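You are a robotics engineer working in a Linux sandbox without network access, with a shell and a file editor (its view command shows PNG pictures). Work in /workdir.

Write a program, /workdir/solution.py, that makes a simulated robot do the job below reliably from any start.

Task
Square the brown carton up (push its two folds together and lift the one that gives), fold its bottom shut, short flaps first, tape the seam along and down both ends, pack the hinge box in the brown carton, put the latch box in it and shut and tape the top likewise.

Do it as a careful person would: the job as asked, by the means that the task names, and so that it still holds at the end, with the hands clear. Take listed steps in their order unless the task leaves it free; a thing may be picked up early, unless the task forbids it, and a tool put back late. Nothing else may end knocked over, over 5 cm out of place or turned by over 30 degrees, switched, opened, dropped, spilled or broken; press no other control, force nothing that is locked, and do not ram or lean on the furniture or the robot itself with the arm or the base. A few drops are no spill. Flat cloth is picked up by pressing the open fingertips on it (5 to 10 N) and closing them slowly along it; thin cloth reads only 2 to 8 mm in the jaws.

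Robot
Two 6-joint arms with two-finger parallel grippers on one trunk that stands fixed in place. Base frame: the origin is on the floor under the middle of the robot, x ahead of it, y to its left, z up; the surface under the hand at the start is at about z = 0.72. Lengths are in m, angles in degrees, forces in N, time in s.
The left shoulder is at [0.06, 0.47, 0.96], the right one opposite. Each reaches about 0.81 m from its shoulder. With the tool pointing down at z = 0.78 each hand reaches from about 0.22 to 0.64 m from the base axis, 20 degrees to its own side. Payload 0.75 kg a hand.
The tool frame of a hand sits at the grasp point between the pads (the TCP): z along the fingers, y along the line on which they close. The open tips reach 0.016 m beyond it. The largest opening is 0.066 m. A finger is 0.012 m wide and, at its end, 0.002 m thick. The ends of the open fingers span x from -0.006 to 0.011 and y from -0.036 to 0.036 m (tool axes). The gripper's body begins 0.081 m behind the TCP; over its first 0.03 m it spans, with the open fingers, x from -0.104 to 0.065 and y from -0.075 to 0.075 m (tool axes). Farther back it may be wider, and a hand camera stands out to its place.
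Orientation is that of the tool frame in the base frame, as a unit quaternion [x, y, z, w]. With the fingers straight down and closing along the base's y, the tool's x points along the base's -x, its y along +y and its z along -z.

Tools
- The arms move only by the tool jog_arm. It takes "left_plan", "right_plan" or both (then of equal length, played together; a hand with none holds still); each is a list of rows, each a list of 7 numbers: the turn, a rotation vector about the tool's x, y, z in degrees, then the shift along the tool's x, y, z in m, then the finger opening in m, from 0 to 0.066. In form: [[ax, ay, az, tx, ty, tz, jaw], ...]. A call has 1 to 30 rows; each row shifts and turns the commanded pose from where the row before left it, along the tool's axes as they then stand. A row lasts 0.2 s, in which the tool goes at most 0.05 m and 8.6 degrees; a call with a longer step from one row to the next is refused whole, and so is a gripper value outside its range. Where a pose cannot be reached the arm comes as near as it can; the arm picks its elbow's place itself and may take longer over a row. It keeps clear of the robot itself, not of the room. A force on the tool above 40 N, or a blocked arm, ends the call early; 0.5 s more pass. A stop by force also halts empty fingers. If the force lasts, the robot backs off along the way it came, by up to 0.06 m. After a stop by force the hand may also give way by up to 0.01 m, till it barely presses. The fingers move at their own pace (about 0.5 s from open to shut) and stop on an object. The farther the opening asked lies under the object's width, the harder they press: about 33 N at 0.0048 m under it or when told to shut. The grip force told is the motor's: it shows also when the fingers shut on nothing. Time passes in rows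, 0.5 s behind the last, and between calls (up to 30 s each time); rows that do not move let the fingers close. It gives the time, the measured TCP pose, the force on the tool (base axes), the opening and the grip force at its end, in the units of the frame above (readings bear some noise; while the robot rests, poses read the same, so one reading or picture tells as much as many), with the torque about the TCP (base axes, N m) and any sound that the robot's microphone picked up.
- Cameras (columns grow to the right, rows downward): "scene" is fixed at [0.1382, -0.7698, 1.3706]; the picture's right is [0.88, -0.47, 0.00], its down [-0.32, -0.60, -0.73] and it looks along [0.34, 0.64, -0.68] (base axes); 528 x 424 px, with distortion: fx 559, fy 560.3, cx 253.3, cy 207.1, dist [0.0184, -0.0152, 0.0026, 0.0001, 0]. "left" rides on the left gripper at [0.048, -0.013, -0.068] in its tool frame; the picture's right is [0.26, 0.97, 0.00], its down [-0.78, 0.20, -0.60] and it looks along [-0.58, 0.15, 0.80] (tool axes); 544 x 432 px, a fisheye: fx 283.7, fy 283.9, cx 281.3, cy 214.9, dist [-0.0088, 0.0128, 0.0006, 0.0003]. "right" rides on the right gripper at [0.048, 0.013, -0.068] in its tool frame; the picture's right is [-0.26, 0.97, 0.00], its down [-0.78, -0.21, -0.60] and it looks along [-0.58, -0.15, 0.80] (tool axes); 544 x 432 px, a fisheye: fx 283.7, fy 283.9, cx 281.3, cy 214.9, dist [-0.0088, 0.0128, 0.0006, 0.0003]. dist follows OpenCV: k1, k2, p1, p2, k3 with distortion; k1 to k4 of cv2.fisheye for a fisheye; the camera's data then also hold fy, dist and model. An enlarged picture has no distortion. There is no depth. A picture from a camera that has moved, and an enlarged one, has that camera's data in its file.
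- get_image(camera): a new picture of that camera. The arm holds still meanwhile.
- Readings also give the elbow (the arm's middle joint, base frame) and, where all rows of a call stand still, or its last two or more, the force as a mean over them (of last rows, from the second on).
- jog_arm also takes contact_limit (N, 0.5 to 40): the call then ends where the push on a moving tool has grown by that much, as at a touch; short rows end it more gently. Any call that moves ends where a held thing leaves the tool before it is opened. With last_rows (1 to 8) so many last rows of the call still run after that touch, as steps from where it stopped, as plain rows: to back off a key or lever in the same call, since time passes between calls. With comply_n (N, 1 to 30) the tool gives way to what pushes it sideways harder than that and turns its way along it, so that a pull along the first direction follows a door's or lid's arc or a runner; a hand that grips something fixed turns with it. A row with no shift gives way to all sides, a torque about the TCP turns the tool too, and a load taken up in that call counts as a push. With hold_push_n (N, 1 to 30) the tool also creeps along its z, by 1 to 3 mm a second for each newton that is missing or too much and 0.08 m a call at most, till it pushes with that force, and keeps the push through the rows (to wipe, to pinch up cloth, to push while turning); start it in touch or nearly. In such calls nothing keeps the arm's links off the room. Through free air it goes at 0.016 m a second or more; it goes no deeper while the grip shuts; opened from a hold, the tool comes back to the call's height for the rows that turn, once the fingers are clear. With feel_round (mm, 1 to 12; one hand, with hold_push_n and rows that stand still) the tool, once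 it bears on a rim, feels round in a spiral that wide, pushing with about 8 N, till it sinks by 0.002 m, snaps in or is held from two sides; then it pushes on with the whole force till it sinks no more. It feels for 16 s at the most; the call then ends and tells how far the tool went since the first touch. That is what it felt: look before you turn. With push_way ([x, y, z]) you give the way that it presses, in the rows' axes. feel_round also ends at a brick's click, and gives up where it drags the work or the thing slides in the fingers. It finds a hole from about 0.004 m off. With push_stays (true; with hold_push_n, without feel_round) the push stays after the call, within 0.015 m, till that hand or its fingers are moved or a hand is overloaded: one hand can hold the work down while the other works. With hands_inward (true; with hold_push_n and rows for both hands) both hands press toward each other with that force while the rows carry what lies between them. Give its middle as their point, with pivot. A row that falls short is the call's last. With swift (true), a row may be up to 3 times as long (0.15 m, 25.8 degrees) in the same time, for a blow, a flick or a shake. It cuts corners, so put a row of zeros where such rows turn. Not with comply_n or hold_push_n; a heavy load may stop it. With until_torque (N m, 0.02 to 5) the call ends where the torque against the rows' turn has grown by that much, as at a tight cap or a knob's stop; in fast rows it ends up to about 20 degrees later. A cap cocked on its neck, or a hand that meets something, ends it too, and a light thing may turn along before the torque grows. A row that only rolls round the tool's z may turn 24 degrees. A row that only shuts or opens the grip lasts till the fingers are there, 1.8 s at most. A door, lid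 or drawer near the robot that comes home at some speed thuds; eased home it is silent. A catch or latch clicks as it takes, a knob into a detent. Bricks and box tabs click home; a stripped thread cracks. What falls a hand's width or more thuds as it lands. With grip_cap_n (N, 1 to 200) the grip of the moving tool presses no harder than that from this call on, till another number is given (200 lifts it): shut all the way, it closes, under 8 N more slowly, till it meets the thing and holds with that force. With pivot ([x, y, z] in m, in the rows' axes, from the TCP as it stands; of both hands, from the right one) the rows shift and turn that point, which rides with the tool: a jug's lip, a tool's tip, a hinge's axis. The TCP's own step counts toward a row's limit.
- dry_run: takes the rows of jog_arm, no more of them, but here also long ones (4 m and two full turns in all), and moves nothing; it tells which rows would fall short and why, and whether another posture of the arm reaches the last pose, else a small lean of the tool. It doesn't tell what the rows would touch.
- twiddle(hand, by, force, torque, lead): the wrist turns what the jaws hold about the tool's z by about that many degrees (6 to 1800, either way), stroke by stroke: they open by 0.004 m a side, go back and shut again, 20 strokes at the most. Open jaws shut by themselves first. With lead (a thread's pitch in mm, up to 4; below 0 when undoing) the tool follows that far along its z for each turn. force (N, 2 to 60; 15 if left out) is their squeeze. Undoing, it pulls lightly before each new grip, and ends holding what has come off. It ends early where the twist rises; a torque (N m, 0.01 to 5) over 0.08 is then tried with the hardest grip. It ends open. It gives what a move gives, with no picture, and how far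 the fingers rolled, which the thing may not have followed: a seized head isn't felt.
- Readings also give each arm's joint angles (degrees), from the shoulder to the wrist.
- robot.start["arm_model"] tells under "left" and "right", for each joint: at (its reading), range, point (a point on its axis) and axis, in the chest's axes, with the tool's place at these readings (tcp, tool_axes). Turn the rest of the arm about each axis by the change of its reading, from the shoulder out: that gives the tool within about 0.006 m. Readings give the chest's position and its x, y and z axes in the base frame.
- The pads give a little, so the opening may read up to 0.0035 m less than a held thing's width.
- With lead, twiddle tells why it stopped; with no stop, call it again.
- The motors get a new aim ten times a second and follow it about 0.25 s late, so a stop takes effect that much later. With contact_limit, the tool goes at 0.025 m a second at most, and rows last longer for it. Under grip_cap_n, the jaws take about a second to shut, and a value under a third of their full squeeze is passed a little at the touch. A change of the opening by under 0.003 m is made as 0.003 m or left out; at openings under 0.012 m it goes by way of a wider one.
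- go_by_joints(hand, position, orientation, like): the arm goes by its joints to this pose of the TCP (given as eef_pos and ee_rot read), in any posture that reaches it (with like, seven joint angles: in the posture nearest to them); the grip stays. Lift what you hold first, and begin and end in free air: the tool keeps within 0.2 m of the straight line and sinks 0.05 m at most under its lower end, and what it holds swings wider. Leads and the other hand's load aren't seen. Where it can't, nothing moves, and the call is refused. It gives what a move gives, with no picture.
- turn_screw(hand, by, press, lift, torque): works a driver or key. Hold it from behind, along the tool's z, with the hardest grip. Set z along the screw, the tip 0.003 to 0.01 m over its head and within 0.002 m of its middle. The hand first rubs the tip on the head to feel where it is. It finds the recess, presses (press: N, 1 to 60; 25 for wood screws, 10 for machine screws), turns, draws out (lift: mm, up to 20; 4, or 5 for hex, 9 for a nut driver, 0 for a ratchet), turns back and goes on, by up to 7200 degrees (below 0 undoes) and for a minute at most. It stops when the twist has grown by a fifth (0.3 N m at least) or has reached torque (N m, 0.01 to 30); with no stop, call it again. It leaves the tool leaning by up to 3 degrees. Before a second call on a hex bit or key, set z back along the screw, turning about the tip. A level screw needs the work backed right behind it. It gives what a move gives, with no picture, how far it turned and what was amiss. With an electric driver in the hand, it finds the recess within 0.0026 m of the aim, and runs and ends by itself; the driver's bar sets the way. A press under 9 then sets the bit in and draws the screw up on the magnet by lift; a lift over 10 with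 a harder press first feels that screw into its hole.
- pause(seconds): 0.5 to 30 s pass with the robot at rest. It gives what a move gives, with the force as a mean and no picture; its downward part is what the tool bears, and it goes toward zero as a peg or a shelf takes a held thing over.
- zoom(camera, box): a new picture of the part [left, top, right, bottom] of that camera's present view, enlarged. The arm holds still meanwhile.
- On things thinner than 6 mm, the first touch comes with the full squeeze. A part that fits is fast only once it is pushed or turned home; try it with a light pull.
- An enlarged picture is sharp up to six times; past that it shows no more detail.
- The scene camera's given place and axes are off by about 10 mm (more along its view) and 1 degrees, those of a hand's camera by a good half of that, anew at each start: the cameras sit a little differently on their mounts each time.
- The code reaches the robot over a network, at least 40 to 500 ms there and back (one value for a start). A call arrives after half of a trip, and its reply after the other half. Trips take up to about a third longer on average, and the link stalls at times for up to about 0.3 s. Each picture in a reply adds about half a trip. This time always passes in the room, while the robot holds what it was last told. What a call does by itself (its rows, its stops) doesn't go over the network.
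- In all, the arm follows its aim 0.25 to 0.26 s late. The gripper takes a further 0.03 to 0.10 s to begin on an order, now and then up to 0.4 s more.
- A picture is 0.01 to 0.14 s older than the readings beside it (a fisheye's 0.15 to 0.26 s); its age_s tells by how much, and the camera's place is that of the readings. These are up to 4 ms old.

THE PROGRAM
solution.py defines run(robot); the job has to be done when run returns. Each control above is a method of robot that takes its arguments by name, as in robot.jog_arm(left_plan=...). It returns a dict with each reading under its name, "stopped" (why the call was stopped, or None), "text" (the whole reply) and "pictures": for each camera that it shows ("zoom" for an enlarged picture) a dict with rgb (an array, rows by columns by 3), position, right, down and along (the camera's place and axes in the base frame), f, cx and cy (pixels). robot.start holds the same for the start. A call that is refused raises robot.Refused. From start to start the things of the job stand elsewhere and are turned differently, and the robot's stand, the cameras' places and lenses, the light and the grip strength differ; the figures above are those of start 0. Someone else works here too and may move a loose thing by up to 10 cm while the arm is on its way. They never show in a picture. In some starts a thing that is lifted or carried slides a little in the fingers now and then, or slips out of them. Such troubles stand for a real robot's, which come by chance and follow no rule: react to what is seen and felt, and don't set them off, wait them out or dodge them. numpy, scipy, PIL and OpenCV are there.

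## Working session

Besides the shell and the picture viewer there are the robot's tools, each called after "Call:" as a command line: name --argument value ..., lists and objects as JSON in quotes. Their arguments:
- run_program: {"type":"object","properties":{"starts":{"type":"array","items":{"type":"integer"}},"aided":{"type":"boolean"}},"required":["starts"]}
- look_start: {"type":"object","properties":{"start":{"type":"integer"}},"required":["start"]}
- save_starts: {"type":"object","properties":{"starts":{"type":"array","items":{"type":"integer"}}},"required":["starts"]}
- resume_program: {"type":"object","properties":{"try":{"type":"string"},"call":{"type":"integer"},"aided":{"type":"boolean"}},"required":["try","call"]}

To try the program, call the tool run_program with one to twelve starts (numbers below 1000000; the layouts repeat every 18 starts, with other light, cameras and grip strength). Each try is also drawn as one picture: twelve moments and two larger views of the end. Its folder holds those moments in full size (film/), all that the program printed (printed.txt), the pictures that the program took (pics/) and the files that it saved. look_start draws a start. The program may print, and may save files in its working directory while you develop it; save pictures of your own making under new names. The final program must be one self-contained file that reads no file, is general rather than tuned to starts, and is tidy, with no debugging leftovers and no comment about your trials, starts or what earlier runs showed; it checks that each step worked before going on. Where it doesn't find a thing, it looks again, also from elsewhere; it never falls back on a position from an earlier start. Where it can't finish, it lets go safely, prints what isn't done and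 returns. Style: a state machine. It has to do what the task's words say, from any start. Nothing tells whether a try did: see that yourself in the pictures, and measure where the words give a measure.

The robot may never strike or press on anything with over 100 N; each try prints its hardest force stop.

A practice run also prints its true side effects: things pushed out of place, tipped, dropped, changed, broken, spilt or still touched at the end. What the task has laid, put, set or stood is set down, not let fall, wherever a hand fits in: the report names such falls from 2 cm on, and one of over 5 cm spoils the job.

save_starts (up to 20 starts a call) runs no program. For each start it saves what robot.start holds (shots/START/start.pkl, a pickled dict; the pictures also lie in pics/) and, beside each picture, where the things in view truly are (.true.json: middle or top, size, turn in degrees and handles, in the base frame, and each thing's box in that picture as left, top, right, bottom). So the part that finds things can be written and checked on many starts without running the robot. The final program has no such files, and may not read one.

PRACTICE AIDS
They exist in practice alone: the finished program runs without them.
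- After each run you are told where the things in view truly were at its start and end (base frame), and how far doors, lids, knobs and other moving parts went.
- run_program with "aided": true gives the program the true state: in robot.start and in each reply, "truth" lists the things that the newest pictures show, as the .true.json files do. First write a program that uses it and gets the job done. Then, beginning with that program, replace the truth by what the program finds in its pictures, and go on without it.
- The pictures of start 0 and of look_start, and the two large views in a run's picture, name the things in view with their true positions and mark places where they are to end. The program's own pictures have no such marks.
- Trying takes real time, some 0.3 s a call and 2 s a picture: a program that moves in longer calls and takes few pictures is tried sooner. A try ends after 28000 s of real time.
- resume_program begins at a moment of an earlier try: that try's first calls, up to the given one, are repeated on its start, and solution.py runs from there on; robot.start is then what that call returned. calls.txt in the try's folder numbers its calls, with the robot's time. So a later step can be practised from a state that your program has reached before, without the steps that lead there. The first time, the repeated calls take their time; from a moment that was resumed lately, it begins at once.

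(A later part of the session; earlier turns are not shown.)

View /workdir/pics/scenes0.png

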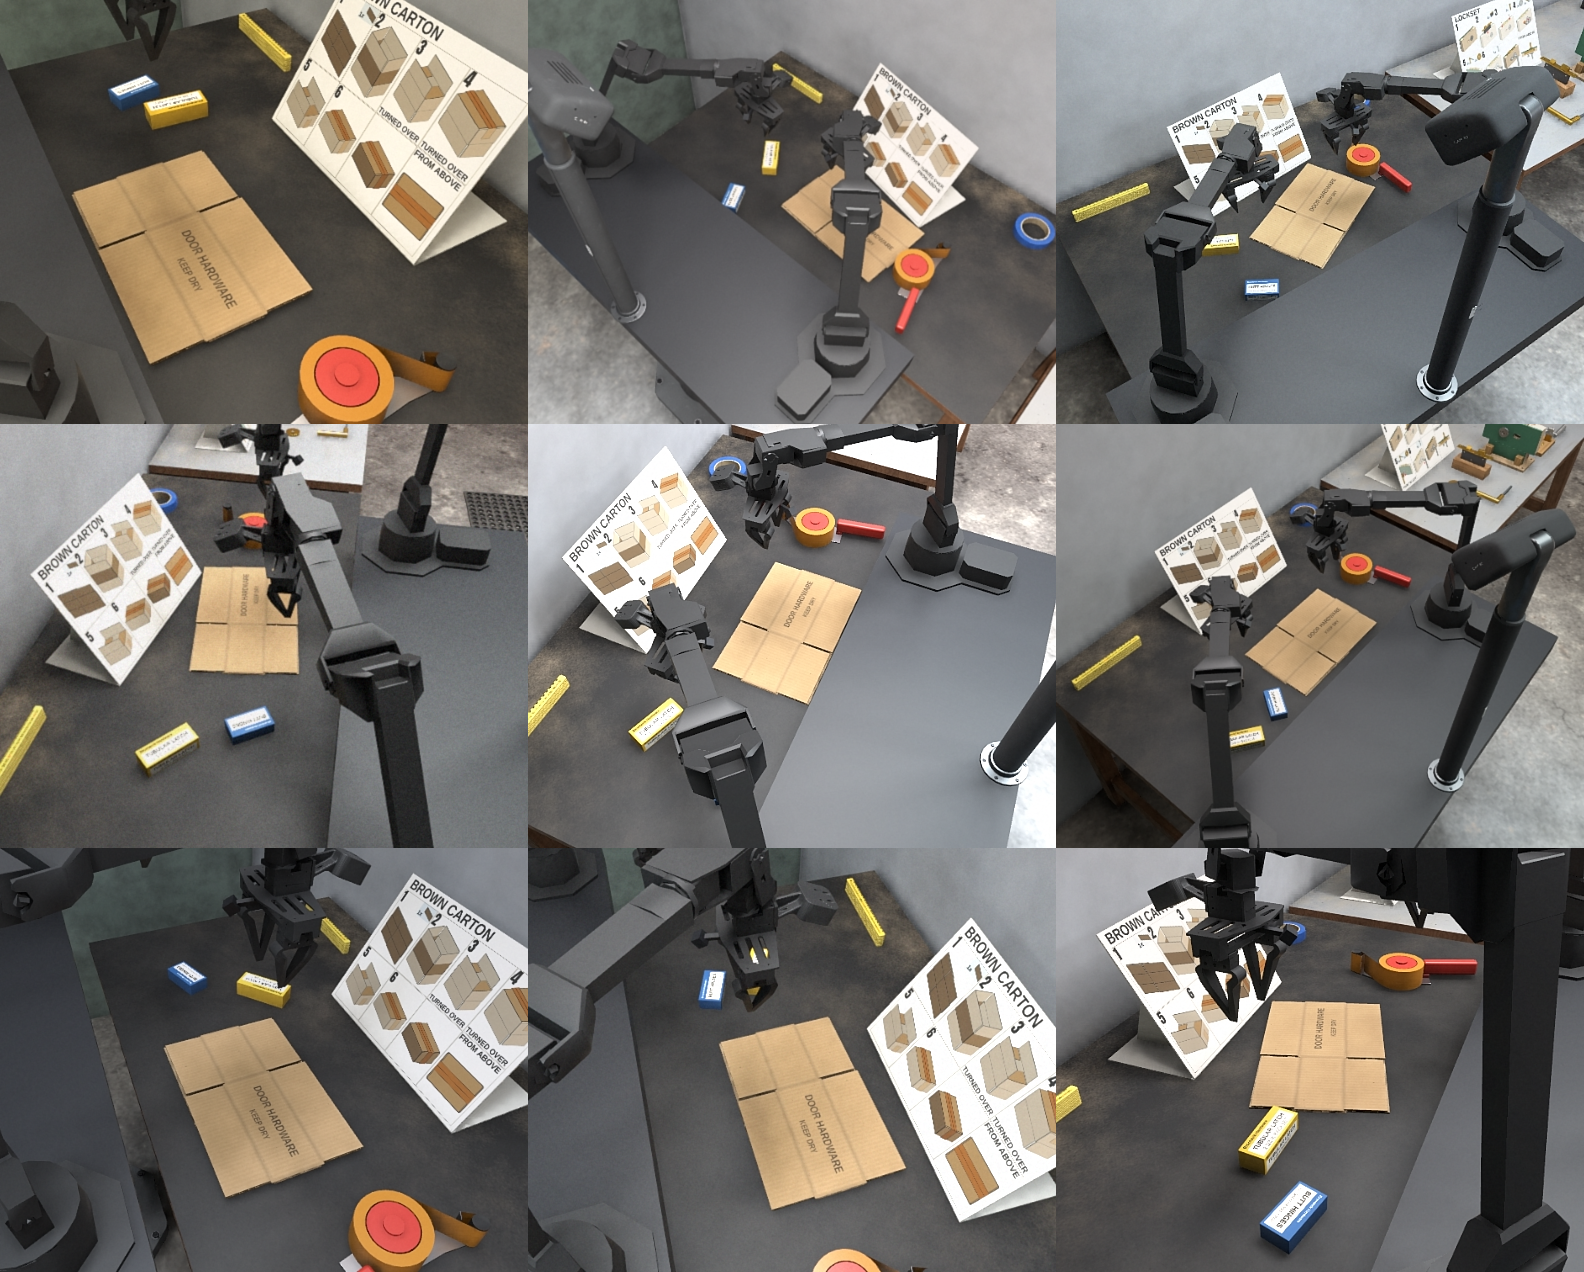

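View /workdir/pics/scenes1.png

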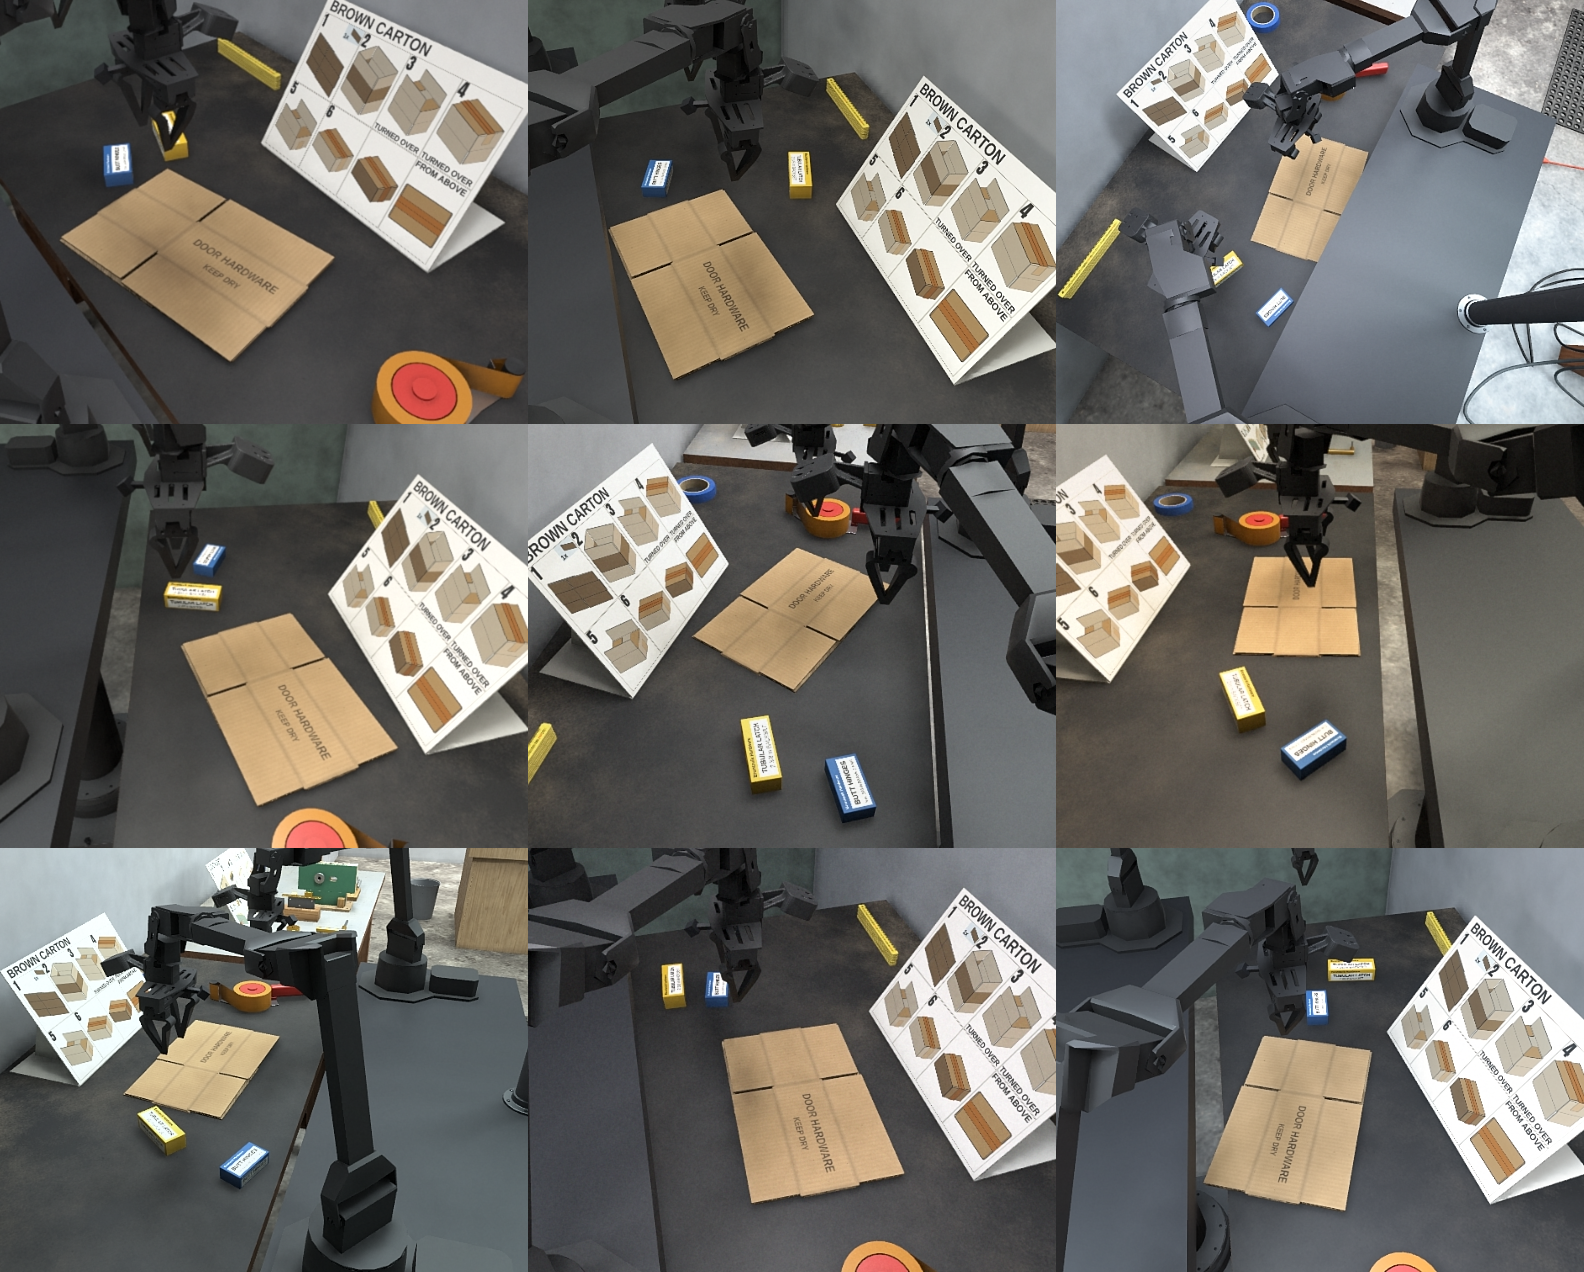

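```bash
cd /workdir; python3 -c "
import json,pickle
for i in range(18):
    T={}
    for c in ['scene','left','right']:
        for t in json.load(open(f'shots/{i}/pics/000_{c}.true.json'))['things']:
            T[t['name']]=t
    d=pickle.load(open(f'shots/{i}/start.pkl','rb'))
    print(i, 'chest',d['chest position'], 'cam',d['pictures']['scene']['position'], d['pictures']['scene']['f'])
    for n,t in T.items():
        if 'flap' in n: continue
        if 'wall' in n:
            print('    ',n,t['centre'],t['pivot'],t['now']); continue
        print('   ',n,{k:v for k,v in t.items() if k not in('name','box')})
" | head -220
```

```text
0 chest [-0.0001, -0.0002, 0.9599] cam [ 0.1382 -0.7698  1.3706] 559.0
    brown carton {'centre': [0.32, -0.135, 0.722], 'size': [0.22, 0.091, 0.004], 'yaw': -90.0, 'tilt': 0, 'foot_top_z': [0.72, 0.723]}
    hinge box {'centre': [0.394, 0.201, 0.734], 'size': [0.09, 0.048, 0.028], 'yaw': -170.0, 'tilt': 0, 'foot_top_z': [0.72, 0.748]}
    brown carton inside {'top': [0.28, -0.135, 0.798], 'size': [0.208, 0.138], 'yaw': -90.0}
    latch box {'centre': [0.444, 0.1, 0.737], 'size': [0.115, 0.045, 0.034], 'yaw': 175.0, 'tilt': 0, 'foot_top_z': [0.72, 0.754]}
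     brown carton left wall [0.32, -0.1, 0.728] [0.32, -0.175, 0.729] 2.0
     brown carton back wall [0.32, -0.285, 0.731] [0.32, -0.395, 0.729] 178.0
     brown carton right wall [0.32, -0.32, 0.724] [0.32, -0.245, 0.723] 2.0
    leaflet {'centre': [0.699, -0.21, 0.853], 'size': [0.42, 0.193, 0.265], 'yaw': -90.0, 'tilt': 0, 'foot_top_z': [0.72, 0.985]}
1 chest [0.0001, 0.0, 0.9601] cam [-0.4319 -0.7305  2.1735] 585.0
    brown carton {'centre': [0.456, -0.131, 0.722], 'size': [0.22, 0.091, 0.004], 'yaw': -95.0, 'tilt': 0, 'foot_top_z': [0.72, 0.723]}
    hinge box {'centre': [0.26, 0.11, 0.734], 'size': [0.09, 0.048, 0.028], 'yaw': 26.0, 'tilt': 0, 'foot_top_z': [0.72, 0.748]}
    brown carton inside {'top': [0.417, -0.128, 0.798], 'size': [0.208, 0.138], 'yaw': -95.0}
    latch box {'centre': [0.458, 0.136, 0.737], 'size': [0.115, 0.045, 0.034], 'yaw': -142.0, 'tilt': 0, 'foot_top_z': [0.72, 0.754]}
     brown carton left wall [0.46, -0.096, 0.728] [0.453, -0.171, 0.729] 2.0
     brown carton back wall [0.442, -0.281, 0.731] [0.432, -0.39, 0.729] 178.0
    leaflet {'centre': [0.709, -0.19, 0.853], 'size': [0.42, 0.193, 0.265], 'yaw': -104.0, 'tilt': 0, 'foot_top_z': [0.72, 0.985]}
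    red tape gun {'centre': [0.385, -0.468, 0.749], 'size': [0.307, 0.125, 0.058], 'yaw': 16.0, 'tilt': 0, 'foot_top_z': [0.72, 0.778], 'handles': [[0.3, -0.51, 0.749]]}
2 chest [0.0, -0.0001, 0.9599] cam [-0.5501  0.5806  2.0059] 585.0
    brown carton {'centre': [0.417, -0.069, 0.722], 'size': [0.22, 0.091, 0.004], 'yaw': -63.0, 'tilt': 0, 'foot_top_z': [0.72, 0.723]}
    hinge box {'centre': [0.287, 0.151, 0.734], 'size': [0.09, 0.048, 0.028], 'yaw': -122.0, 'tilt': 0, 'foot_top_z': [0.72, 0.748]}
    brown carton inside {'top': [0.382, -0.087, 0.798], 'size': [0.208, 0.138], 'yaw': -63.0}
    latch box {'centre': [0.49, 0.174, 0.737], 'size': [0.115, 0.045, 0.034], 'yaw': 62.0, 'tilt': 0, 'foot_top_z': [0.72, 0.754]}
     brown carton back wall [0.486, -0.202, 0.731] [0.537, -0.3, 0.729] 178.0
     brown carton left wall [0.401, -0.038, 0.728] [0.436, -0.105, 0.729] 2.0
    red tape gun {'centre': [0.501, -0.4, 0.749], 'size': [0.307, 0.125, 0.058], 'yaw': 3.0, 'tilt': 0, 'foot_top_z': [0.72, 0.778], 'handles': [[0.409, -0.423, 0.749]]}
    leaflet {'centre': [0.733, -0.05, 0.853], 'size': [0.42, 0.193, 0.265], 'yaw': -82.0, 'tilt': 0, 'foot_top_z': [0.72, 0.985]}
3 chest [-0.0, -0.0001, 0.9598] cam [0.214  0.7446 1.6796] 585.0
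    brown carton {'centre': [0.406, -0.204, 0.722], 'size': [0.22, 0.091, 0.004], 'yaw': -82.0, 'tilt': 0, 'foot_top_z': [0.72, 0.723]}
    hinge box {'centre': [0.35, 0.049, 0.734], 'size': [0.09, 0.048, 0.028], 'yaw': 33.0, 'tilt': 0, 'foot_top_z': [0.72, 0.748]}
    brown carton inside {'top': [0.367, -0.21, 0.798], 'size': [0.208, 0.138], 'yaw': -82.0}
    latch box {'centre': [0.494, 0.136, 0.737], 'size': [0.115, 0.045, 0.034], 'yaw': -133.0, 'tilt': 0, 'foot_top_z': [0.72, 0.754]}
     brown carton back wall [0.428, -0.353, 0.731] [0.444, -0.462, 0.729] 178.0
     brown carton left wall [0.401, -0.17, 0.728] [0.412, -0.244, 0.729] 2.0
    red tape gun {'centre': [0.422, -0.61, 0.749], 'size': [0.307, 0.125, 0.058], 'yaw': -9.0, 'tilt': 0, 'foot_top_z': [0.72, 0.778], 'handles': [[0.327, -0.613, 0.749]]}
    leaflet {'centre': [0.702, -0.236, 0.853], 'size': [0.42, 0.193, 0.265], 'yaw': -101.0, 'tilt': 0, 'foot_top_z': [0.72, 0.985]}
4 chest [-0.0001, 0.0, 0.96] cam [0.0097 0.5908 1.8688] 585.0
    brown carton {'centre': [0.32, -0.135, 0.722], 'size': [0.22, 0.091, 0.004], 'yaw': -90.0, 'tilt': 0, 'foot_top_z': [0.72, 0.723]}
    hinge box {'centre': [0.289, 0.209, 0.734], 'size': [0.09, 0.048, 0.028], 'yaw': 125.0, 'tilt': 0, 'foot_top_z': [0.72, 0.748]}
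    brown carton inside {'top': [0.28, -0.135, 0.798], 'size': [0.208, 0.138], 'yaw': -90.0}
    latch box {'centre': [0.476, 0.156, 0.737], 'size': [0.115, 0.045, 0.034], 'yaw': -110.0, 'tilt': 0, 'foot_top_z': [0.72, 0.754]}
     brown carton left wall [0.32, -0.1, 0.728] [0.32, -0.175, 0.729] 2.0
     brown carton back wall [0.32, -0.285, 0.731] [0.32, -0.395, 0.729] 178.0
    leaflet {'centre': [0.699, -0.21, 0.853], 'size': [0.42, 0.193, 0.265], 'yaw': -90.0, 'tilt': 0, 'foot_top_z': [0.72, 0.985]}
    folding rule {'centre': [0.73, 0.26, 0.737], 'size': [0.235, 0.017, 0.034], 'yaw': -92.0, 'tilt': 0, 'foot_top_z': [0.72, 0.754]}
5 chest [-0.0001, -0.0, 0.9598] cam [-0.3435  0.7534  2.1204] 585.0
    brown carton {'centre': [0.37, -0.135, 0.722], 'size': [0.22, 0.091, 0.004], 'yaw': -90.0, 'tilt': 0, 'foot_top_z': [0.72, 0.723]}
    hinge box {'centre': [0.294, 0.056, 0.734], 'size': [0.09, 0.048, 0.028], 'yaw': -35.0, 'tilt': 0, 'foot_top_z': [0.72, 0.748]}
    brown carton inside {'top': [0.33, -0.135, 0.798], 'size': [0.208, 0.138], 'yaw': -90.0}
    latch box {'centre': [0.285, 0.203, 0.737], 'size': [0.115, 0.045, 0.034], 'yaw': -126.0, 'tilt': 0, 'foot_top_z': [0.72, 0.754]}
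     brown carton left wall [0.37, -0.1, 0.728] [0.37, -0.175, 0.729] 2.0
     brown carton back wall [0.37, -0.285, 0.731] [0.37, -0.395, 0.729] 178.0
    red tape gun {'centre': [0.404, -0.556, 0.749], 'size': [0.307, 0.125, 0.058], 'yaw': 10.0, 'tilt': 0, 'foot_top_z': [0.72, 0.778], 'handles': [[0.315, -0.589, 0.749]]}
6 chest [0.0001, 0.0, 0.96] cam [ 0.1977 -0.7917  1.3939] 477.5
    brown carton {'centre': [0.42, -0.185, 0.722], 'size': [0.22, 0.091, 0.004], 'yaw': -90.0, 'tilt': 0, 'foot_top_z': [0.72, 0.723]}
    hinge box {'centre': [0.41, 0.122, 0.734], 'size': [0.09, 0.048, 0.028], 'yaw': 110.0, 'tilt': 0, 'foot_top_z': [0.72, 0.748]}
    brown carton inside {'top': [0.38, -0.185, 0.798], 'size': [0.208, 0.138], 'yaw': -90.0}
    latch box {'centre': [0.557, 0.009, 0.737], 'size': [0.115, 0.045, 0.034], 'yaw': 130.0, 'tilt': 0, 'foot_top_z': [0.72, 0.754]}
     brown carton back wall [0.42, -0.335, 0.731] [0.42, -0.445, 0.729] 178.0
     brown carton right wall [0.42, -0.37, 0.724] [0.42, -0.295, 0.723] 2.0
     brown carton left wall [0.42, -0.15, 0.728] [0.42, -0.225, 0.729] 2.0
    red tape gun {'centre': [0.454, -0.606, 0.749], 'size': [0.307, 0.125, 0.058], 'yaw': 10.0, 'tilt': 0, 'foot_top_z': [0.72, 0.778], 'handles': [[0.365, -0.639, 0.749]]}
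7 chest [-0.0, 0.0, 0.9601] cam [ 0.242  -0.69    1.5467] 503.1
    hinge box {'centre': [0.353, 0.098, 0.734], 'size': [0.09, 0.048, 0.028], 'yaw': 70.0, 'tilt': 0, 'foot_top_z': [0.72, 0.748]}
    brown carton inside {'top': [0.416, -0.151, 0.798], 'size': [0.208, 0.138], 'yaw': -89.0}
    latch box {'centre': [0.459, 0.125, 0.737], 'size': [0.115, 0.045, 0.034], 'yaw': 69.0, 'tilt': 0, 'foot_top_z': [0.72, 0.754]}
     brown carton back wall [0.458, -0.3, 0.731] [0.46, -0.41, 0.729] 178.0
     brown carton left wall [0.455, -0.115, 0.728] [0.457, -0.19, 0.729] 2.0
     brown carton right wall [0.459, -0.335, 0.724] [0.458, -0.26, 0.723] 2.0
    leaflet {'centre': [0.731, -0.306, 0.853], 'size': [0.42, 0.193, 0.265], 'yaw': -92.0, 'tilt': 0, 'foot_top_z': [0.72, 0.985]}
8 chest [-0.0, 0.0001, 0.9602] cam [0.0979 0.74   1.3342] 546.4
    brown carton {'centre': [0.419, -0.008, 0.722], 'size': [0.22, 0.091, 0.004], 'yaw': -69.0, 'tilt': 0, 'foot_top_z': [0.72, 0.723]}
    hinge box {'centre': [0.316, 0.32, 0.734], 'size': [0.09, 0.048, 0.028], 'yaw': 80.0, 'tilt': 0, 'foot_top_z': [0.72, 0.748]}
    brown carton inside {'top': [0.382, -0.022, 0.798], 'size': [0.208, 0.138], 'yaw': -69.0}
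    latch box {'centre': [0.416, 0.204, 0.737], 'size': [0.115, 0.045, 0.034], 'yaw': -90.0, 'tilt': 0, 'foot_top_z': [0.72, 0.754]}
     brown carton left wall [0.406, 0.025, 0.728] [0.434, -0.045, 0.729] 2.0
     brown carton back wall [0.474, -0.147, 0.731] [0.514, -0.25, 0.729] 178.0
9 chest [-0.0001, -0.0001, 0.96] cam [ 0.0686 -0.7697  1.3728] 585.0
    brown carton {'centre': [0.378, -0.147, 0.722], 'size': [0.22, 0.091, 0.004], 'yaw': -77.0, 'tilt': 0, 'foot_top_z': [0.72, 0.723]}
    hinge box {'centre': [0.401, 0.041, 0.734], 'size': [0.09, 0.048, 0.028], 'yaw': 64.0, 'tilt': 0, 'foot_top_z': [0.72, 0.748]}
    brown carton inside {'top': [0.34, -0.155, 0.798], 'size': [0.208, 0.138], 'yaw': -77.0}
    latch box {'centre': [0.523, 0.062, 0.737], 'size': [0.115, 0.045, 0.034], 'yaw': -109.0, 'tilt': 0, 'foot_top_z': [0.72, 0.754]}
     brown carton back wall [0.411, -0.293, 0.731] [0.435, -0.4, 0.729] 178.0
     brown carton left wall [0.371, -0.112, 0.728] [0.387, -0.185, 0.729] 2.0
     brown carton right wall [0.419, -0.327, 0.724] [0.402, -0.254, 0.723] 2.0
    leaflet {'centre': [0.751, -0.267, 0.853], 'size': [0.42, 0.193, 0.265], 'yaw': -91.0, 'tilt': 0, 'foot_top_z': [0.72, 0.985]}
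10 chest [0.0001, 0.0001, 0.9599] cam [ 0.2505 -0.767   1.4702] 541.5
    brown carton {'centre': [0.312, -0.051, 0.722], 'size': [0.22, 0.091, 0.004], 'yaw': -81.0, 'tilt': 0, 'foot_top_z': [0.72, 0.723]}
    hinge box {'centre': [0.292, 0.144, 0.734], 'size': [0.09, 0.048, 0.028], 'yaw': 69.0, 'tilt': 0, 'foot_top_z': [0.72, 0.748]}
    brown carton inside {'top': [0.273, -0.058, 0.798], 'size': [0.208, 0.138], 'yaw': -81.0}
    latch box {'centre': [0.577, 0.053, 0.737], 'size': [0.115, 0.045, 0.034], 'yaw': -109.0, 'tilt': 0, 'foot_top_z': [0.72, 0.754]}
     brown carton back wall [0.335, -0.2, 0.731] [0.352, -0.308, 0.729] 178.0
     brown carton right wall [0.341, -0.234, 0.724] [0.329, -0.16, 0.723] 2.0
     brown carton left wall [0.307, -0.017, 0.728] [0.318, -0.091, 0.729] 2.0
    leaflet {'centre': [0.716, -0.256, 0.853], 'size': [0.42, 0.193, 0.265], 'yaw': -89.0, 'tilt': 0, 'foot_top_z': [0.72, 0.985]}
11 chest [0.0001, -0.0, 0.9599] cam [0.1272 0.211  1.7154] 366.8
    brown carton {'centre': [0.274, -0.051, 0.722], 'size': [0.22, 0.091, 0.004], 'yaw': -81.0, 'tilt': 0, 'foot_top_z': [0.72, 0.723]}
    hinge box {'centre': [0.229, 0.2, 0.734], 'size': [0.09, 0.048, 0.028], 'yaw': 72.0, 'tilt': 0, 'foot_top_z': [0.72, 0.748]}
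    brown carton inside {'top': [0.235, -0.057, 0.798], 'size': [0.208, 0.138], 'yaw': -81.0}
    latch box {'centre': [0.402, 0.185, 0.737], 'size': [0.115, 0.045, 0.034], 'yaw': -114.0, 'tilt': 0, 'foot_top_z': [0.72, 0.754]}
     brown carton back wall [0.298, -0.199, 0.731] [0.315, -0.308, 0.729] 178.0
     brown carton left wall [0.269, -0.016, 0.728] [0.281, -0.09, 0.729] 2.0
    leaflet {'centre': [0.694, -0.255, 0.853], 'size': [0.42, 0.193, 0.265], 'yaw': -97.0, 'tilt': 0, 'foot_top_z': [0.72, 0.985]}
    red tape gun {'centre': [0.377, -0.516, 0.749], 'size': [0.307, 0.125, 0.058], 'yaw': 36.0, 'tilt': 0, 'foot_top_z': [0.72, 0.778], 'handles': [[0.311, -0.584, 0.749]]}
12 chest [-0.0001, -0.0, 0.9599] cam [ 0.3688 -0.844   1.372 ] 479.2
    brown carton {'centre': [0.458, -0.233, 0.722], 'size': [0.22, 0.091, 0.004], 'yaw': -72.0, 'tilt': 0, 'foot_top_z': [0.72, 0.723]}
    hinge box {'centre': [0.377, 0.107, 0.734], 'size': [0.09, 0.048, 0.028], 'yaw': -113.0, 'tilt': 0, 'foot_top_z': [0.72, 0.748]}
    brown carton inside {'top': [0.42, -0.245, 0.798], 'size': [0.208, 0.138], 'yaw': -72.0}
    latch box {'centre': [0.337, -0.033, 0.737], 'size': [0.115, 0.045, 0.034], 'yaw': -12.0, 'tilt': 0, 'foot_top_z': [0.72, 0.754]}
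     brown carton back wall [0.504, -0.376, 0.731] [0.537, -0.48, 0.729] 178.0
     brown carton left wall [0.447, -0.2, 0.728] [0.47, -0.271, 0.729] 2.0
     brown carton right wall [0.515, -0.409, 0.724] [0.492, -0.338, 0.723] 2.0
    red tape gun {'centre': [0.453, -0.624, 0.749], 'size': [0.307, 0.125, 0.058], 'yaw': 22.0, 'tilt': 0, 'foot_top_z': [0.72, 0.778], 'handles': [[0.373, -0.675, 0.749]]}
13 chest [0.0001, -0.0002, 0.96] cam [0.332  0.5425 1.4325] 531.0
    brown carton {'centre': [0.465, -0.213, 0.722], 'size': [0.22, 0.091, 0.004], 'yaw': -116.0, 'tilt': 0, 'foot_top_z': [0.72, 0.723]}
    hinge box {'centre': [0.296, 0.113, 0.734], 'size': [0.09, 0.048, 0.028], 'yaw': -67.0, 'tilt': 0, 'foot_top_z': [0.72, 0.748]}
    brown carton inside {'top': [0.43, -0.196, 0.798], 'size': [0.208, 0.138], 'yaw': -116.0}
    latch box {'centre': [0.436, 0.08, 0.737], 'size': [0.115, 0.045, 0.034], 'yaw': -69.0, 'tilt': 0, 'foot_top_z': [0.72, 0.754]}
     brown carton back wall [0.4, -0.348, 0.731] [0.352, -0.447, 0.729] 178.0
     brown carton left wall [0.481, -0.181, 0.728] [0.448, -0.249, 0.729] 2.0
    leaflet {'centre': [0.737, -0.224, 0.853], 'size': [0.42, 0.193, 0.265], 'yaw': -99.0, 'tilt': 0, 'foot_top_z': [0.72, 0.985]}
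    red tape gun {'centre': [0.368, -0.624, 0.749], 'size': [0.307, 0.125, 0.058], 'yaw': -2.0, 'tilt': 0, 'foot_top_z': [0.72, 0.778], 'handles': [[0.273, -0.638, 0.749]]}
14 chest [0.0002, 0.0001, 0.9601] cam [0.288  0.6827 1.3212] 482.1
    brown carton {'centre': [0.387, -0.128, 0.722], 'size': [0.22, 0.091, 0.004], 'yaw': -86.0, 'tilt': 0, 'foot_top_z': [0.72, 0.723]}
    hinge box {'centre': [0.328, 0.206, 0.734], 'size': [0.09, 0.048, 0.028], 'yaw': 45.0, 'tilt': 0, 'foot_top_z': [0.72, 0.748]}
    brown carton inside {'top': [0.348, -0.131, 0.798], 'size': [0.208, 0.138], 'yaw': -86.0}
    latch box {'centre': [0.457, 0.115, 0.737], 'size': [0.115, 0.045, 0.034], 'yaw': 118.0, 'tilt': 0, 'foot_top_z': [0.72, 0.754]}
     brown carton back wall [0.397, -0.278, 0.731] [0.404, -0.388, 0.729] 178.0
     brown carton left wall [0.385, -0.093, 0.728] [0.39, -0.168, 0.729] 2.0
    red tape gun {'centre': [0.502, -0.526, 0.749], 'size': [0.307, 0.125, 0.058], 'yaw': 20.0, 'tilt': 0, 'foot_top_z': [0.72, 0.778], 'handles': [[0.419, -0.574, 0.749]]}
    leaflet {'centre': [0.786, -0.133, 0.853], 'size': [0.42, 0.193, 0.265], 'yaw': -93.0, 'tilt': 0, 'foot_top_z': [0.72, 0.985]}
15 chest [0.0001, 0.0, 0.9599] cam [0.0575 1.0097 1.4863] 585.0
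    brown carton {'centre': [0.487, -0.049, 0.722], 'size': [0.22, 0.091, 0.004], 'yaw': -96.0, 'tilt': 0, 'foot_top_z': [0.72, 0.723]}
    hinge box {'centre': [0.288, 0.204, 0.734], 'size': [0.09, 0.048, 0.028], 'yaw': -111.0, 'tilt': 0, 'foot_top_z': [0.72, 0.748]}
    brown carton inside {'top': [0.448, -0.045, 0.798], 'size': [0.208, 0.138], 'yaw': -96.0}
    latch box {'centre': [0.478, 0.154, 0.737], 'size': [0.115, 0.045, 0.034], 'yaw': 143.0, 'tilt': 0, 'foot_top_z': [0.72, 0.754]}
     brown carton back wall [0.471, -0.198, 0.731] [0.46, -0.307, 0.729] 178.0
     brown carton left wall [0.491, -0.014, 0.728] [0.483, -0.089, 0.729] 2.0
16 chest [-0.0, 0.0001, 0.9602] cam [ 0.2495 -0.6748  1.4302] 500.7
    brown carton {'centre': [0.446, -0.069, 0.722], 'size': [0.22, 0.091, 0.004], 'yaw': -94.0, 'tilt': 0, 'foot_top_z': [0.72, 0.723]}
    hinge box {'centre': [0.354, 0.2, 0.734], 'size': [0.09, 0.048, 0.028], 'yaw': 77.0, 'tilt': 0, 'foot_top_z': [0.72, 0.748]}
    brown carton inside {'top': [0.406, -0.067, 0.798], 'size': [0.208, 0.138], 'yaw': -94.0}
    latch box {'centre': [0.262, 0.235, 0.737], 'size': [0.115, 0.045, 0.034], 'yaw': 85.0, 'tilt': 0, 'foot_top_z': [0.72, 0.754]}
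     brown carton left wall [0.448, -0.034, 0.728] [0.443, -0.109, 0.729] 2.0
     brown carton back wall [0.436, -0.219, 0.731] [0.428, -0.329, 0.729] 178.0
     brown carton right wall [0.433, -0.254, 0.724] [0.438, -0.179, 0.723] 2.0
    leaflet {'centre': [0.749, -0.16, 0.853], 'size': [0.42, 0.193, 0.265], 'yaw': -90.0, 'tilt': 0, 'foot_top_z': [0.72, 0.985]}
17 chest [0.0001, -0.0003, 0.96] cam [ 0.309  -0.5925  1.4693] 468.2
    brown carton {'centre': [0.391, 0.005, 0.722], 'size': [0.22, 0.091, 0.004], 'yaw': -112.0, 'tilt': 0, 'foot_top_z': [0.72, 0.723]}
    hinge box {'centre': [0.452, 0.212, 0.734], 'size': [0.09, 0.048, 0.028], 'yaw': 82.0, 'tilt': 0, 'foot_top_z': [0.72, 0.748]}
    brown carton inside {'top': [0.354, 0.02, 0.798], 'size': [0.208, 0.138], 'yaw': -112.0}
    latch box {'centre': [0.561, 0.331, 0.737], 'size': [0.115, 0.045, 0.034], 'yaw': -9.0, 'tilt': 0, 'foot_top_z': [0.72, 0.754]}
     brown carton back wall [0.335, -0.134, 0.731] [0.294, -0.236, 0.729] 178.0
     brown carton left wall [0.404, 0.038, 0.728] [0.376, -0.032, 0.729] 2.0
     brown carton right wall [0.321, -0.167, 0.724] [0.35, -0.097, 0.723] 2.0
    leaflet {'centre': [0.713, -0.085, 0.853], 'size': [0.42, 0.193, 0.265], 'yaw': -83.0, 'tilt': 0, 'foot_top_z': [0.72, 0.985]}
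```

```bash
cd /workdir; cat > solution.py <<'EOF'
import numpy as np, cv2
def save(r,name):
    for c,p in r['pictures'].items():
        cv2.imwrite(f'{name}_{c}.png',p['rgb'][:,:,::-1])
        print(name,c,{k:(v if k!='rgb' else v.shape) for k,v in p.items()})
def run(robot):
    print([m for m in dir(robot) if not m.startswith('_')])
    print(robot.start.keys())
    r=robot.zoom(camera='right',box=[170,200,420,400]); save(r,'leaf')
    print(r['text'])
    r=robot.zoom(camera='right',box=[0,70,140,230]); save(r,'gun')
    r=robot.zoom(camera='scene',box=[280,310,470,424]); save(r,'gun2')
    r=robot.zoom(camera='scene',box=[130,270,330,380]); save(r,'fold')
    r=robot.zoom(camera='scene',box=[260,0,528,270]); save(r,'leaf2')
    # move right arm above gun
    rows=[[0,0,0,0,-0.04,0.005,0.066]]*10
    r=robot.jog_arm(right_plan=rows)
    print(r['text']); print({k:v for k,v in r.items() if k not in('text','pictures')})
    save(r,'mv')
    r=robot.get_image(camera='right'); save(r,'ov')
    r=robot.zoom(camera='right',box=[100,0,450,280]); save(r,'ovz')
    r=robot.get_image(camera='scene'); save(r,'sc')
    print(r['text'])
EOF
```

```text
(no output)
```

Call:
run_program --starts '[0]' --aided true

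```text
start 0: the program ran to its end; ended at 5 s after 9 calls; force stops 0; side effects: none; picture: runs/003_start0/film.png
truly, at the start (base frame, m): brown carton middle [0.32, -0.135, 0.722], turned -90.0 degrees; hinge box middle [0.394, 0.201, 0.734], turned -170.0 degrees; brown carton inside top [0.28, -0.135, 0.798], turned -90.0 degrees; latch box middle [0.444, 0.1, 0.737], turned 175.0 degrees; brown carton left wall middle [0.32, -0.1, 0.728], turned to 2.0 degrees (shut 90.0, open 0.0); brown carton left top flap middle [0.4, -0.1, 0.728], turned to 0.0 degrees (shut 90.0, open 0.0); brown carton left bottom flap middle [0.24, -0.1, 0.728], turned to 0.0 degrees (shut 90.0, open 0.0); brown carton front top flap middle [0.404, -0.135, 0.722], turned to 0.0 degrees (shut 90.0, open 0.0); brown carton front bottom flap middle [0.236, -0.135, 0.722], turned to 0.0 degrees (shut 90.0, open 0.0); brown carton back wall middle [0.32, -0.285, 0.731], turned to 178.0 degrees (shut 90.0, open 0.0); brown carton back top flap middle [0.404, -0.285, 0.731], turned to 0.0 degrees (shut 90.0, open 0.0); brown carton back bottom flap middle [0.236, -0.285, 0.731], turned to 0.0 degrees (shut 90.0, open 0.0); brown carton right wall middle [0.32, -0.32, 0.724], turned to 2.0 degrees (shut 90.0, open 0.0); brown carton right top flap middle [0.4, -0.32, 0.724], turned to -0.0 degrees (shut 90.0, open 0.0); brown carton right bottom flap middle [0.24, -0.32, 0.724], turned to -0.0 degrees (shut 90.0, open 0.0); leaflet middle [0.699, -0.21, 0.853], turned -90.0 degrees
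truly, at the end (base frame, m): brown carton middle [0.32, -0.135, 0.722], turned -90.0 degrees; hinge box middle [0.394, 0.201, 0.734], turned -170.0 degrees; brown carton inside top [0.28, -0.135, 0.798], turned -90.0 degrees; latch box middle [0.444, 0.1, 0.737], turned 175.0 degrees; red tape gun middle [0.354, -0.556, 0.749], turned 10.0 degrees; brown carton left wall middle [0.32, -0.1, 0.728], turned to 2.0 degrees (shut 90.0, open 0.0); brown carton left top flap middle [0.4, -0.1, 0.728], turned to 0.0 degrees (shut 90.0, open 0.0); brown carton right wall middle [0.32, -0.32, 0.724], turned to 2.0 degrees (shut 90.0, open 0.0); brown carton left bottom flap middle [0.24, -0.1, 0.728], turned to 0.0 degrees (shut 90.0, open 0.0); brown carton right bottom flap middle [0.24, -0.32, 0.724], turned to -0.0 degrees (shut 90.0, open 0.0); brown carton right top flap middle [0.4, -0.32, 0.724], turned to -0.0 degrees (shut 90.0, open 0.0); brown carton front top flap middle [0.404, -0.135, 0.722], turned to 0.0 degrees (shut 90.0, open 0.0); brown carton back wall middle [0.32, -0.285, 0.731], turned to 178.0 degrees (shut 90.0, open 0.0); brown carton front bottom flap middle [0.236, -0.135, 0.722], turned to 0.0 degrees (shut 90.0, open 0.0); brown carton back bottom flap middle [0.236, -0.285, 0.731], turned to 0.0 degrees (shut 90.0, open 0.0); brown carton back top flap middle [0.404, -0.285, 0.731], turned to 0.0 degrees (shut 90.0, open 0.0)
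truly, parts that move: brown carton left wall turns from 90 (shut) to 0 (open) degrees: 2 at the start, 2 to 2 on the way, 2 at the end; brown carton left top flap turns from 90 (shut) to 0 (open) degrees: 0 at the start, 0 to 0 on the way, 0 at the end; brown carton left bottom flap turns from 90 (shut) to 0 (open) degrees: 0 at the start, 0 to 0 on the way, 0 at the end; brown carton front top flap turns from 90 (shut) to 0 (open) degrees: 0 at the start, 0 to 0 on the way, 0 at the end; brown carton front bottom flap turns from 90 (shut) to 0 (open) degrees: 0 at the start, 0 to 0 on the way, 0 at the end; brown carton back wall turns from 90 (shut) to 0 (open) degrees: 178 at the start, 178 to 178 on the way, 178 at the end; brown carton back top flap turns from 90 (shut) to 0 (open) degrees: 0 at the start, 0 to 0 on the way, 0 at the end; brown carton back bottom flap turns from 90 (shut) to 0 (open) degrees: 0 at the start, 0 to 0 on the way, 0 at the end
ttom flap', 'centre': [0.24, -0.32, 0.724], 'handles': [[0.21, -0.296, 0.724]], 'moves': 'turns', 'axis': [0.0, 1.0, -0.03], 'pivot': [0.278, -0.32, 0.724], 'now': -0.0, 'shut_open': [90.0, 0.0]}, {'name': 'brown carton right top flap', 'centre': [0.4, -0.32, 0.724], 'handles': [[0.43, -0.32, 0.724]], 'moves': 'turns', 'axis': [0.0, -1.0, 0.03], 'pivot': [0.362, -0.32, 0.724], 'now': -0.0, 'shut_open': [90.0, 0.0]}, {'name': 'brown carton front top flap', 'centre': [0.404, -0.135, 0.722], 'handles': [[0.434, -0.135, 0.722]], 'moves': 'turns', 'axis': [0.0, -1.0, 0.0], 'pivot': [0.366, -0.135, 0.722], 'now': 0.0, 'shut_open': [90.0, 0.0]}, {'name': 'brown carton back wall', 'centre': [0.32, -0.285, 0.731], 'moves': 'turns', 'axis': [-1.0, 0.0, 0.0], 'pivot': [0.32, -0.395, 0.729], 'now': 178.0, 'shut_open': [90.0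, 0.0]}, {'name': 'brown carton front bottom flap', 'centre': [0.236, -0.135, 0.722], 'handles': [[0.206, -0.099, 0.722]], 'moves': 'turns', 'axis': [0.0, 1.0, 0.0], 'pivot': [0.274, -0.135, 0.722], 'now': 0.0, 'shut_open': [90.0, 0.0]}, {'name': 'brown carton back bottom flap', 'centre': [0.236, -0.285, 0.731], 'handles': [[0.206, -0.321, 0.731]], 'moves': 'turns', 'axis': [0.0, -1.0, 0.0], 'pivot': [0.274, -0.285, 0.731], 'now': 0.0, 'shut_open': [90.0, 0.0]}, {'name': 'brown carton back top flap', 'centre': [0.404, -0.285, 0.731], 'handles': [[0.434, -0.285, 0.731]], 'moves': 'turns', 'axis': [0.0, 1.0, 0.0], 'pivot': [0.366, -0.285, 0.731], 'now': 0.0, 'shut_open': [90.0, 0.0]}]}
ov right {'position': array([ 0.2738, -0.5315,  1.0525]), 'right': array([0.2581, 0.9661, 0.0097]), 'down': array([ 0.7782, -0.2139,  0.5906]), 'along': array([ 0.5726, -0.1449, -0.8069]), 'f': 283.7, 'cx': 281.3, 'cy': 214.9, 'fy': 283.9, 'dist': array([-0.0088,  0.0128,  0.0006,  0.0003]), 'model': 'fisheye', 'age_s': 0.197, 'rgb': (432, 544, 3)}
ovz zoom {'position': array([ 0.2738, -0.5316,  1.0525]), 'right': array([0.2582, 0.966 , 0.0098]), 'down': array([ 0.778 , -0.214 ,  0.5907]), 'along': array([ 0.5727, -0.1449, -0.8068]), 'f': 293.2, 'cx': 285.6, 'cy': 401.0, 'age_s': 0.222, 'rgb': (544, 544, 3)}
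sc scene {'position': array([ 0.1382, -0.7698,  1.3706]), 'right': array([ 0.8821, -0.4711,  0.    ]), 'down': array([-0.3222, -0.6032, -0.7296]), 'along': array([ 0.3438,  0.6436, -0.6838]), 'f': 559.0, 'cx': 253.3, 'cy': 207.1, 'fy': 560.3, 'dist': array([ 0.0184, -0.0152,  0.0026,  0.0001,  0.    ]), 'model': 'radial', 'age_s': 0.124, 'rgb': (424, 528, 3)}
taken
```

```bash
cd /workdir; ls -R runs/003_start0; cat runs/003_start0/calls.txt; cut -c1-700 runs/003_start0/printed.txt | head -60
```

```text
runs/003_start0:
calls.txt
film
film.png
fold_zoom.png
gun2_zoom.png
gun_zoom.png
leaf2_zoom.png
leaf_zoom.png
ov_right.png
ovz_zoom.png
pics
printed.txt
sc_scene.png
solution.py

runs/003_start0/film:
00_0s.png
01_0s.png
02_0s.png
03_5s.png
04_5s.png
05_5s.png
06_5s.png
07_5s.png
08_5s.png
09_5s.png
10_5s.png
11_5s.png

runs/003_start0/pics:
000_left.json
000_left.png
000_right.json
000_right.png
000_scene.json
000_scene.png
001_zoom.json
001_zoom.png
002_zoom.json
002_zoom.png
003_zoom.json
003_zoom.png
004_zoom.json
004_zoom.png
005_zoom.json
005_zoom.png
007_right.json
007_right.png
008_zoom.json
008_zoom.png
009_scene.json
009_scene.png
1 0.1 s zoom
2 0.4 s zoom
3 0.7 s zoom
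4 1.0 s zoom
5 1.2 s zoom
6 4.1 s jog_arm
7 4.3 s get_image
8 4.6 s zoom
9 4.9 s get_image
['Refused', 'start']
dict_keys(['stopped', 'text', 'clock', 'left_eef_pos', 'left_ee_rot', 'left_wrist_force', 'left_ft_torque', 'left_finger_gap', 'left_grasp_force', 'left_joint angles', 'left_elbow', 'right_eef_pos', 'right_ee_rot', 'right_wrist_force', 'right_ft_torque', 'right_finger_gap', 'right_grasp_force', 'right_joint angles', 'right_elbow', 'chest position', 'chest axes', 'truth', 'pictures', 'arm_model'])
leaf zoom {'position': array([ 0.2757, -0.1339,  1.0994]), 'right': array([ 0.2552,  0.9669, -0.008 ]), 'down': array([ 0.7796, -0.2008,  0.5933]), 'along': array([ 0.5721, -0.1577, -0.8049]), 'f': 482.4, 'cx': 236.7, 'cy': 80.9, 'age_s': 0.194, 'rgb': (544, 544, 3)}
1.70 times; it has an f, cx and cy of its own
gun zoom {'position': array([ 0.2758, -0.1338,  1.0993]), 'right': array([ 0.2552,  0.9668, -0.0091]), 'down': array([ 0.7783, -0.1998,  0.5954]), 'along': array([ 0.5738, -0.159 , -0.8034]), 'f': 446.1, 'cx': 787.1, 'cy': 456.2, 'age_s': 0.218, 'rgb': (544, 544, 3)}
gun2 zoom {'position': array([ 0.1382, -0.7698,  1.3706]), 'right': array([ 0.8821, -0.4711,  0.    ]), 'down': array([-0.3222, -0.6032, -0.7296]), 'along': array([ 0.3438,  0.6436, -0.6838]), 'f': 1559.7, 'cx': -74.3, 'cy': -193.0, 'age_s': 0.13, 'rgb': (425, 528, 3)}
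fold zoom {'position': array([ 0.1382, -0.7698,  1.3706]), 'right': array([ 0.8821, -0.4711,  0.    ]), 'down': array([-0.3222, -0.6032, -0.7296]), 'along': array([ 0.3438,  0.6436, -0.6838]), 'f': 1477.8, 'cx': 325.5, 'cy': -97.4, 'age_s': 0.111, 'rgb': (425, 528, 3)}
leaf2 zoom {'position': array([ 0.1382, -0.7698,  1.3706]), 'right': array([ 0.8821, -0.4711,  0.    ]), 'down': array([-0.3222, -0.6032, -0.7296]), 'along': array([ 0.3438,  0.6436, -0.6838]), 'f': 881.7, 'cx': 93.9, 'cy': 326.0, 'age_s': 0.126, 'rgb': (425, 528, 3)}
clock: 4.1
left_eef_pos: [0.3438, 0.0839, 1.0012]
left_ee_rot: [0.0, 1.0, 0.005, -0.003]
left_wrist_force: [-5.4, 7.1, -3.9]
left_ft_torque: [-0.19, -0.17, -0.03]
left_finger_gap: 0.066
left_grasp_force: 0.0
left_joint angles: [53.7, 25.3, 0.0, 65.7, 0.0, 89.8, 53.6]
left_elbow: [0.168, 0.323, 1.2058]
right_eef_pos: [0.3204, -0.5419, 0.9858]
right_ee_rot: [0.0, 1.0, 0.004, -0.003]
right_wrist_force: [-7.6, 1.5, -1.1]
right_ft_torque: [0.06, 0.29, 0.02]
right_finger_gap: 0.066
right_grasp_force: 0.1
right_joint angles: [-15.8, -14.5, 0.0, 120.0, 0.5, 75.0, -16.0]
right_elbow: [0.0428, -0.465, 1.2649]
right joints allow a turn about the tool's z of: [190.0, -150.0]
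chest position: [-0.0001, -0.0002, 0.9599]
chest axes: [[1.0, 0.0, 0.0], [0.0, 1.0, 0.0], [0.0, 0.0, 1.0]]
{'stopped': None, 'clock': 4.1, 'left_eef_pos': [0.3438, 0.0839, 1.0012], 'left_ee_rot': [0.0, 1.0, 0.005, -0.003], 'left_wrist_force': [-5.4, 7.1, -3.9], 'left_ft_torque': [-0.19, -0.17, -0.03], 'left_finger_gap': 0.066, 'left_grasp_force': 0.0, 'left_joint angles': [53.7, 25.3, 0.0, 65.7, 0.0, 89.8, 53.6], 'left_elbow': [0.168, 0.323, 1.2058], 'right_eef_pos': [0.3204, -0.5419, 0.9858], 'right_ee_rot': [0.0, 1.0, 0.004, -0.003], 'right_wrist_force': [-7.6, 1.5, -1.1], 'right_ft_torque': [0.06, 0.29, 0.02], 'right_finger_gap': 0.066, 'right_grasp_force': 0.1, 'right_joint angles': [-15.8, -14.5, 0.0, 120.0, 0.5, 75.0, -16.0], 'right_elbow': [0.0428, -0.465, 1.2649], "right joints allow a tu
ov right {'position': array([ 0.2738, -0.5315,  1.0525]), 'right': array([0.2581, 0.9661, 0.0097]), 'down': array([ 0.7782, -0.2139,  0.5906]), 'along': array([ 0.5726, -0.1449, -0.8069]), 'f': 283.7, 'cx': 281.3, 'cy': 214.9, 'fy': 283.9, 'dist': array([-0.0088,  0.0128,  0.0006,  0.0003]), 'model': 'fisheye', 'age_s': 0.197, 'rgb': (432, 544, 3)}
ovz zoom {'position': array([ 0.2738, -0.5316,  1.0525]), 'right': array([0.2582, 0.966 , 0.0098]), 'down': array([ 0.778 , -0.214 ,  0.5907]), 'along': array([ 0.5727, -0.1449, -0.8068]), 'f': 293.2, 'cx': 285.6, 'cy': 401.0, 'age_s': 0.222, 'rgb': (544, 544, 3)}
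sc scene {'position': array([ 0.1382, -0.7698,  1.3706]), 'right': array([ 0.8821, -0.4711,  0.    ]), 'down': array([-0.3222, -0.6032, -0.7296]), 'along': array([ 0.3438,  0.6436, -0.6838]), 'f': 559.0, 'cx': 253.3, 'cy': 207.1, 'fy': 560.3, 'dist': array([ 0.0184, -0.0152,  0.0026,  0.0001,  0.    ]), 'model': 'radial', 'age_s': 0.124, 'rgb': (424, 528, 3)}
taken
```

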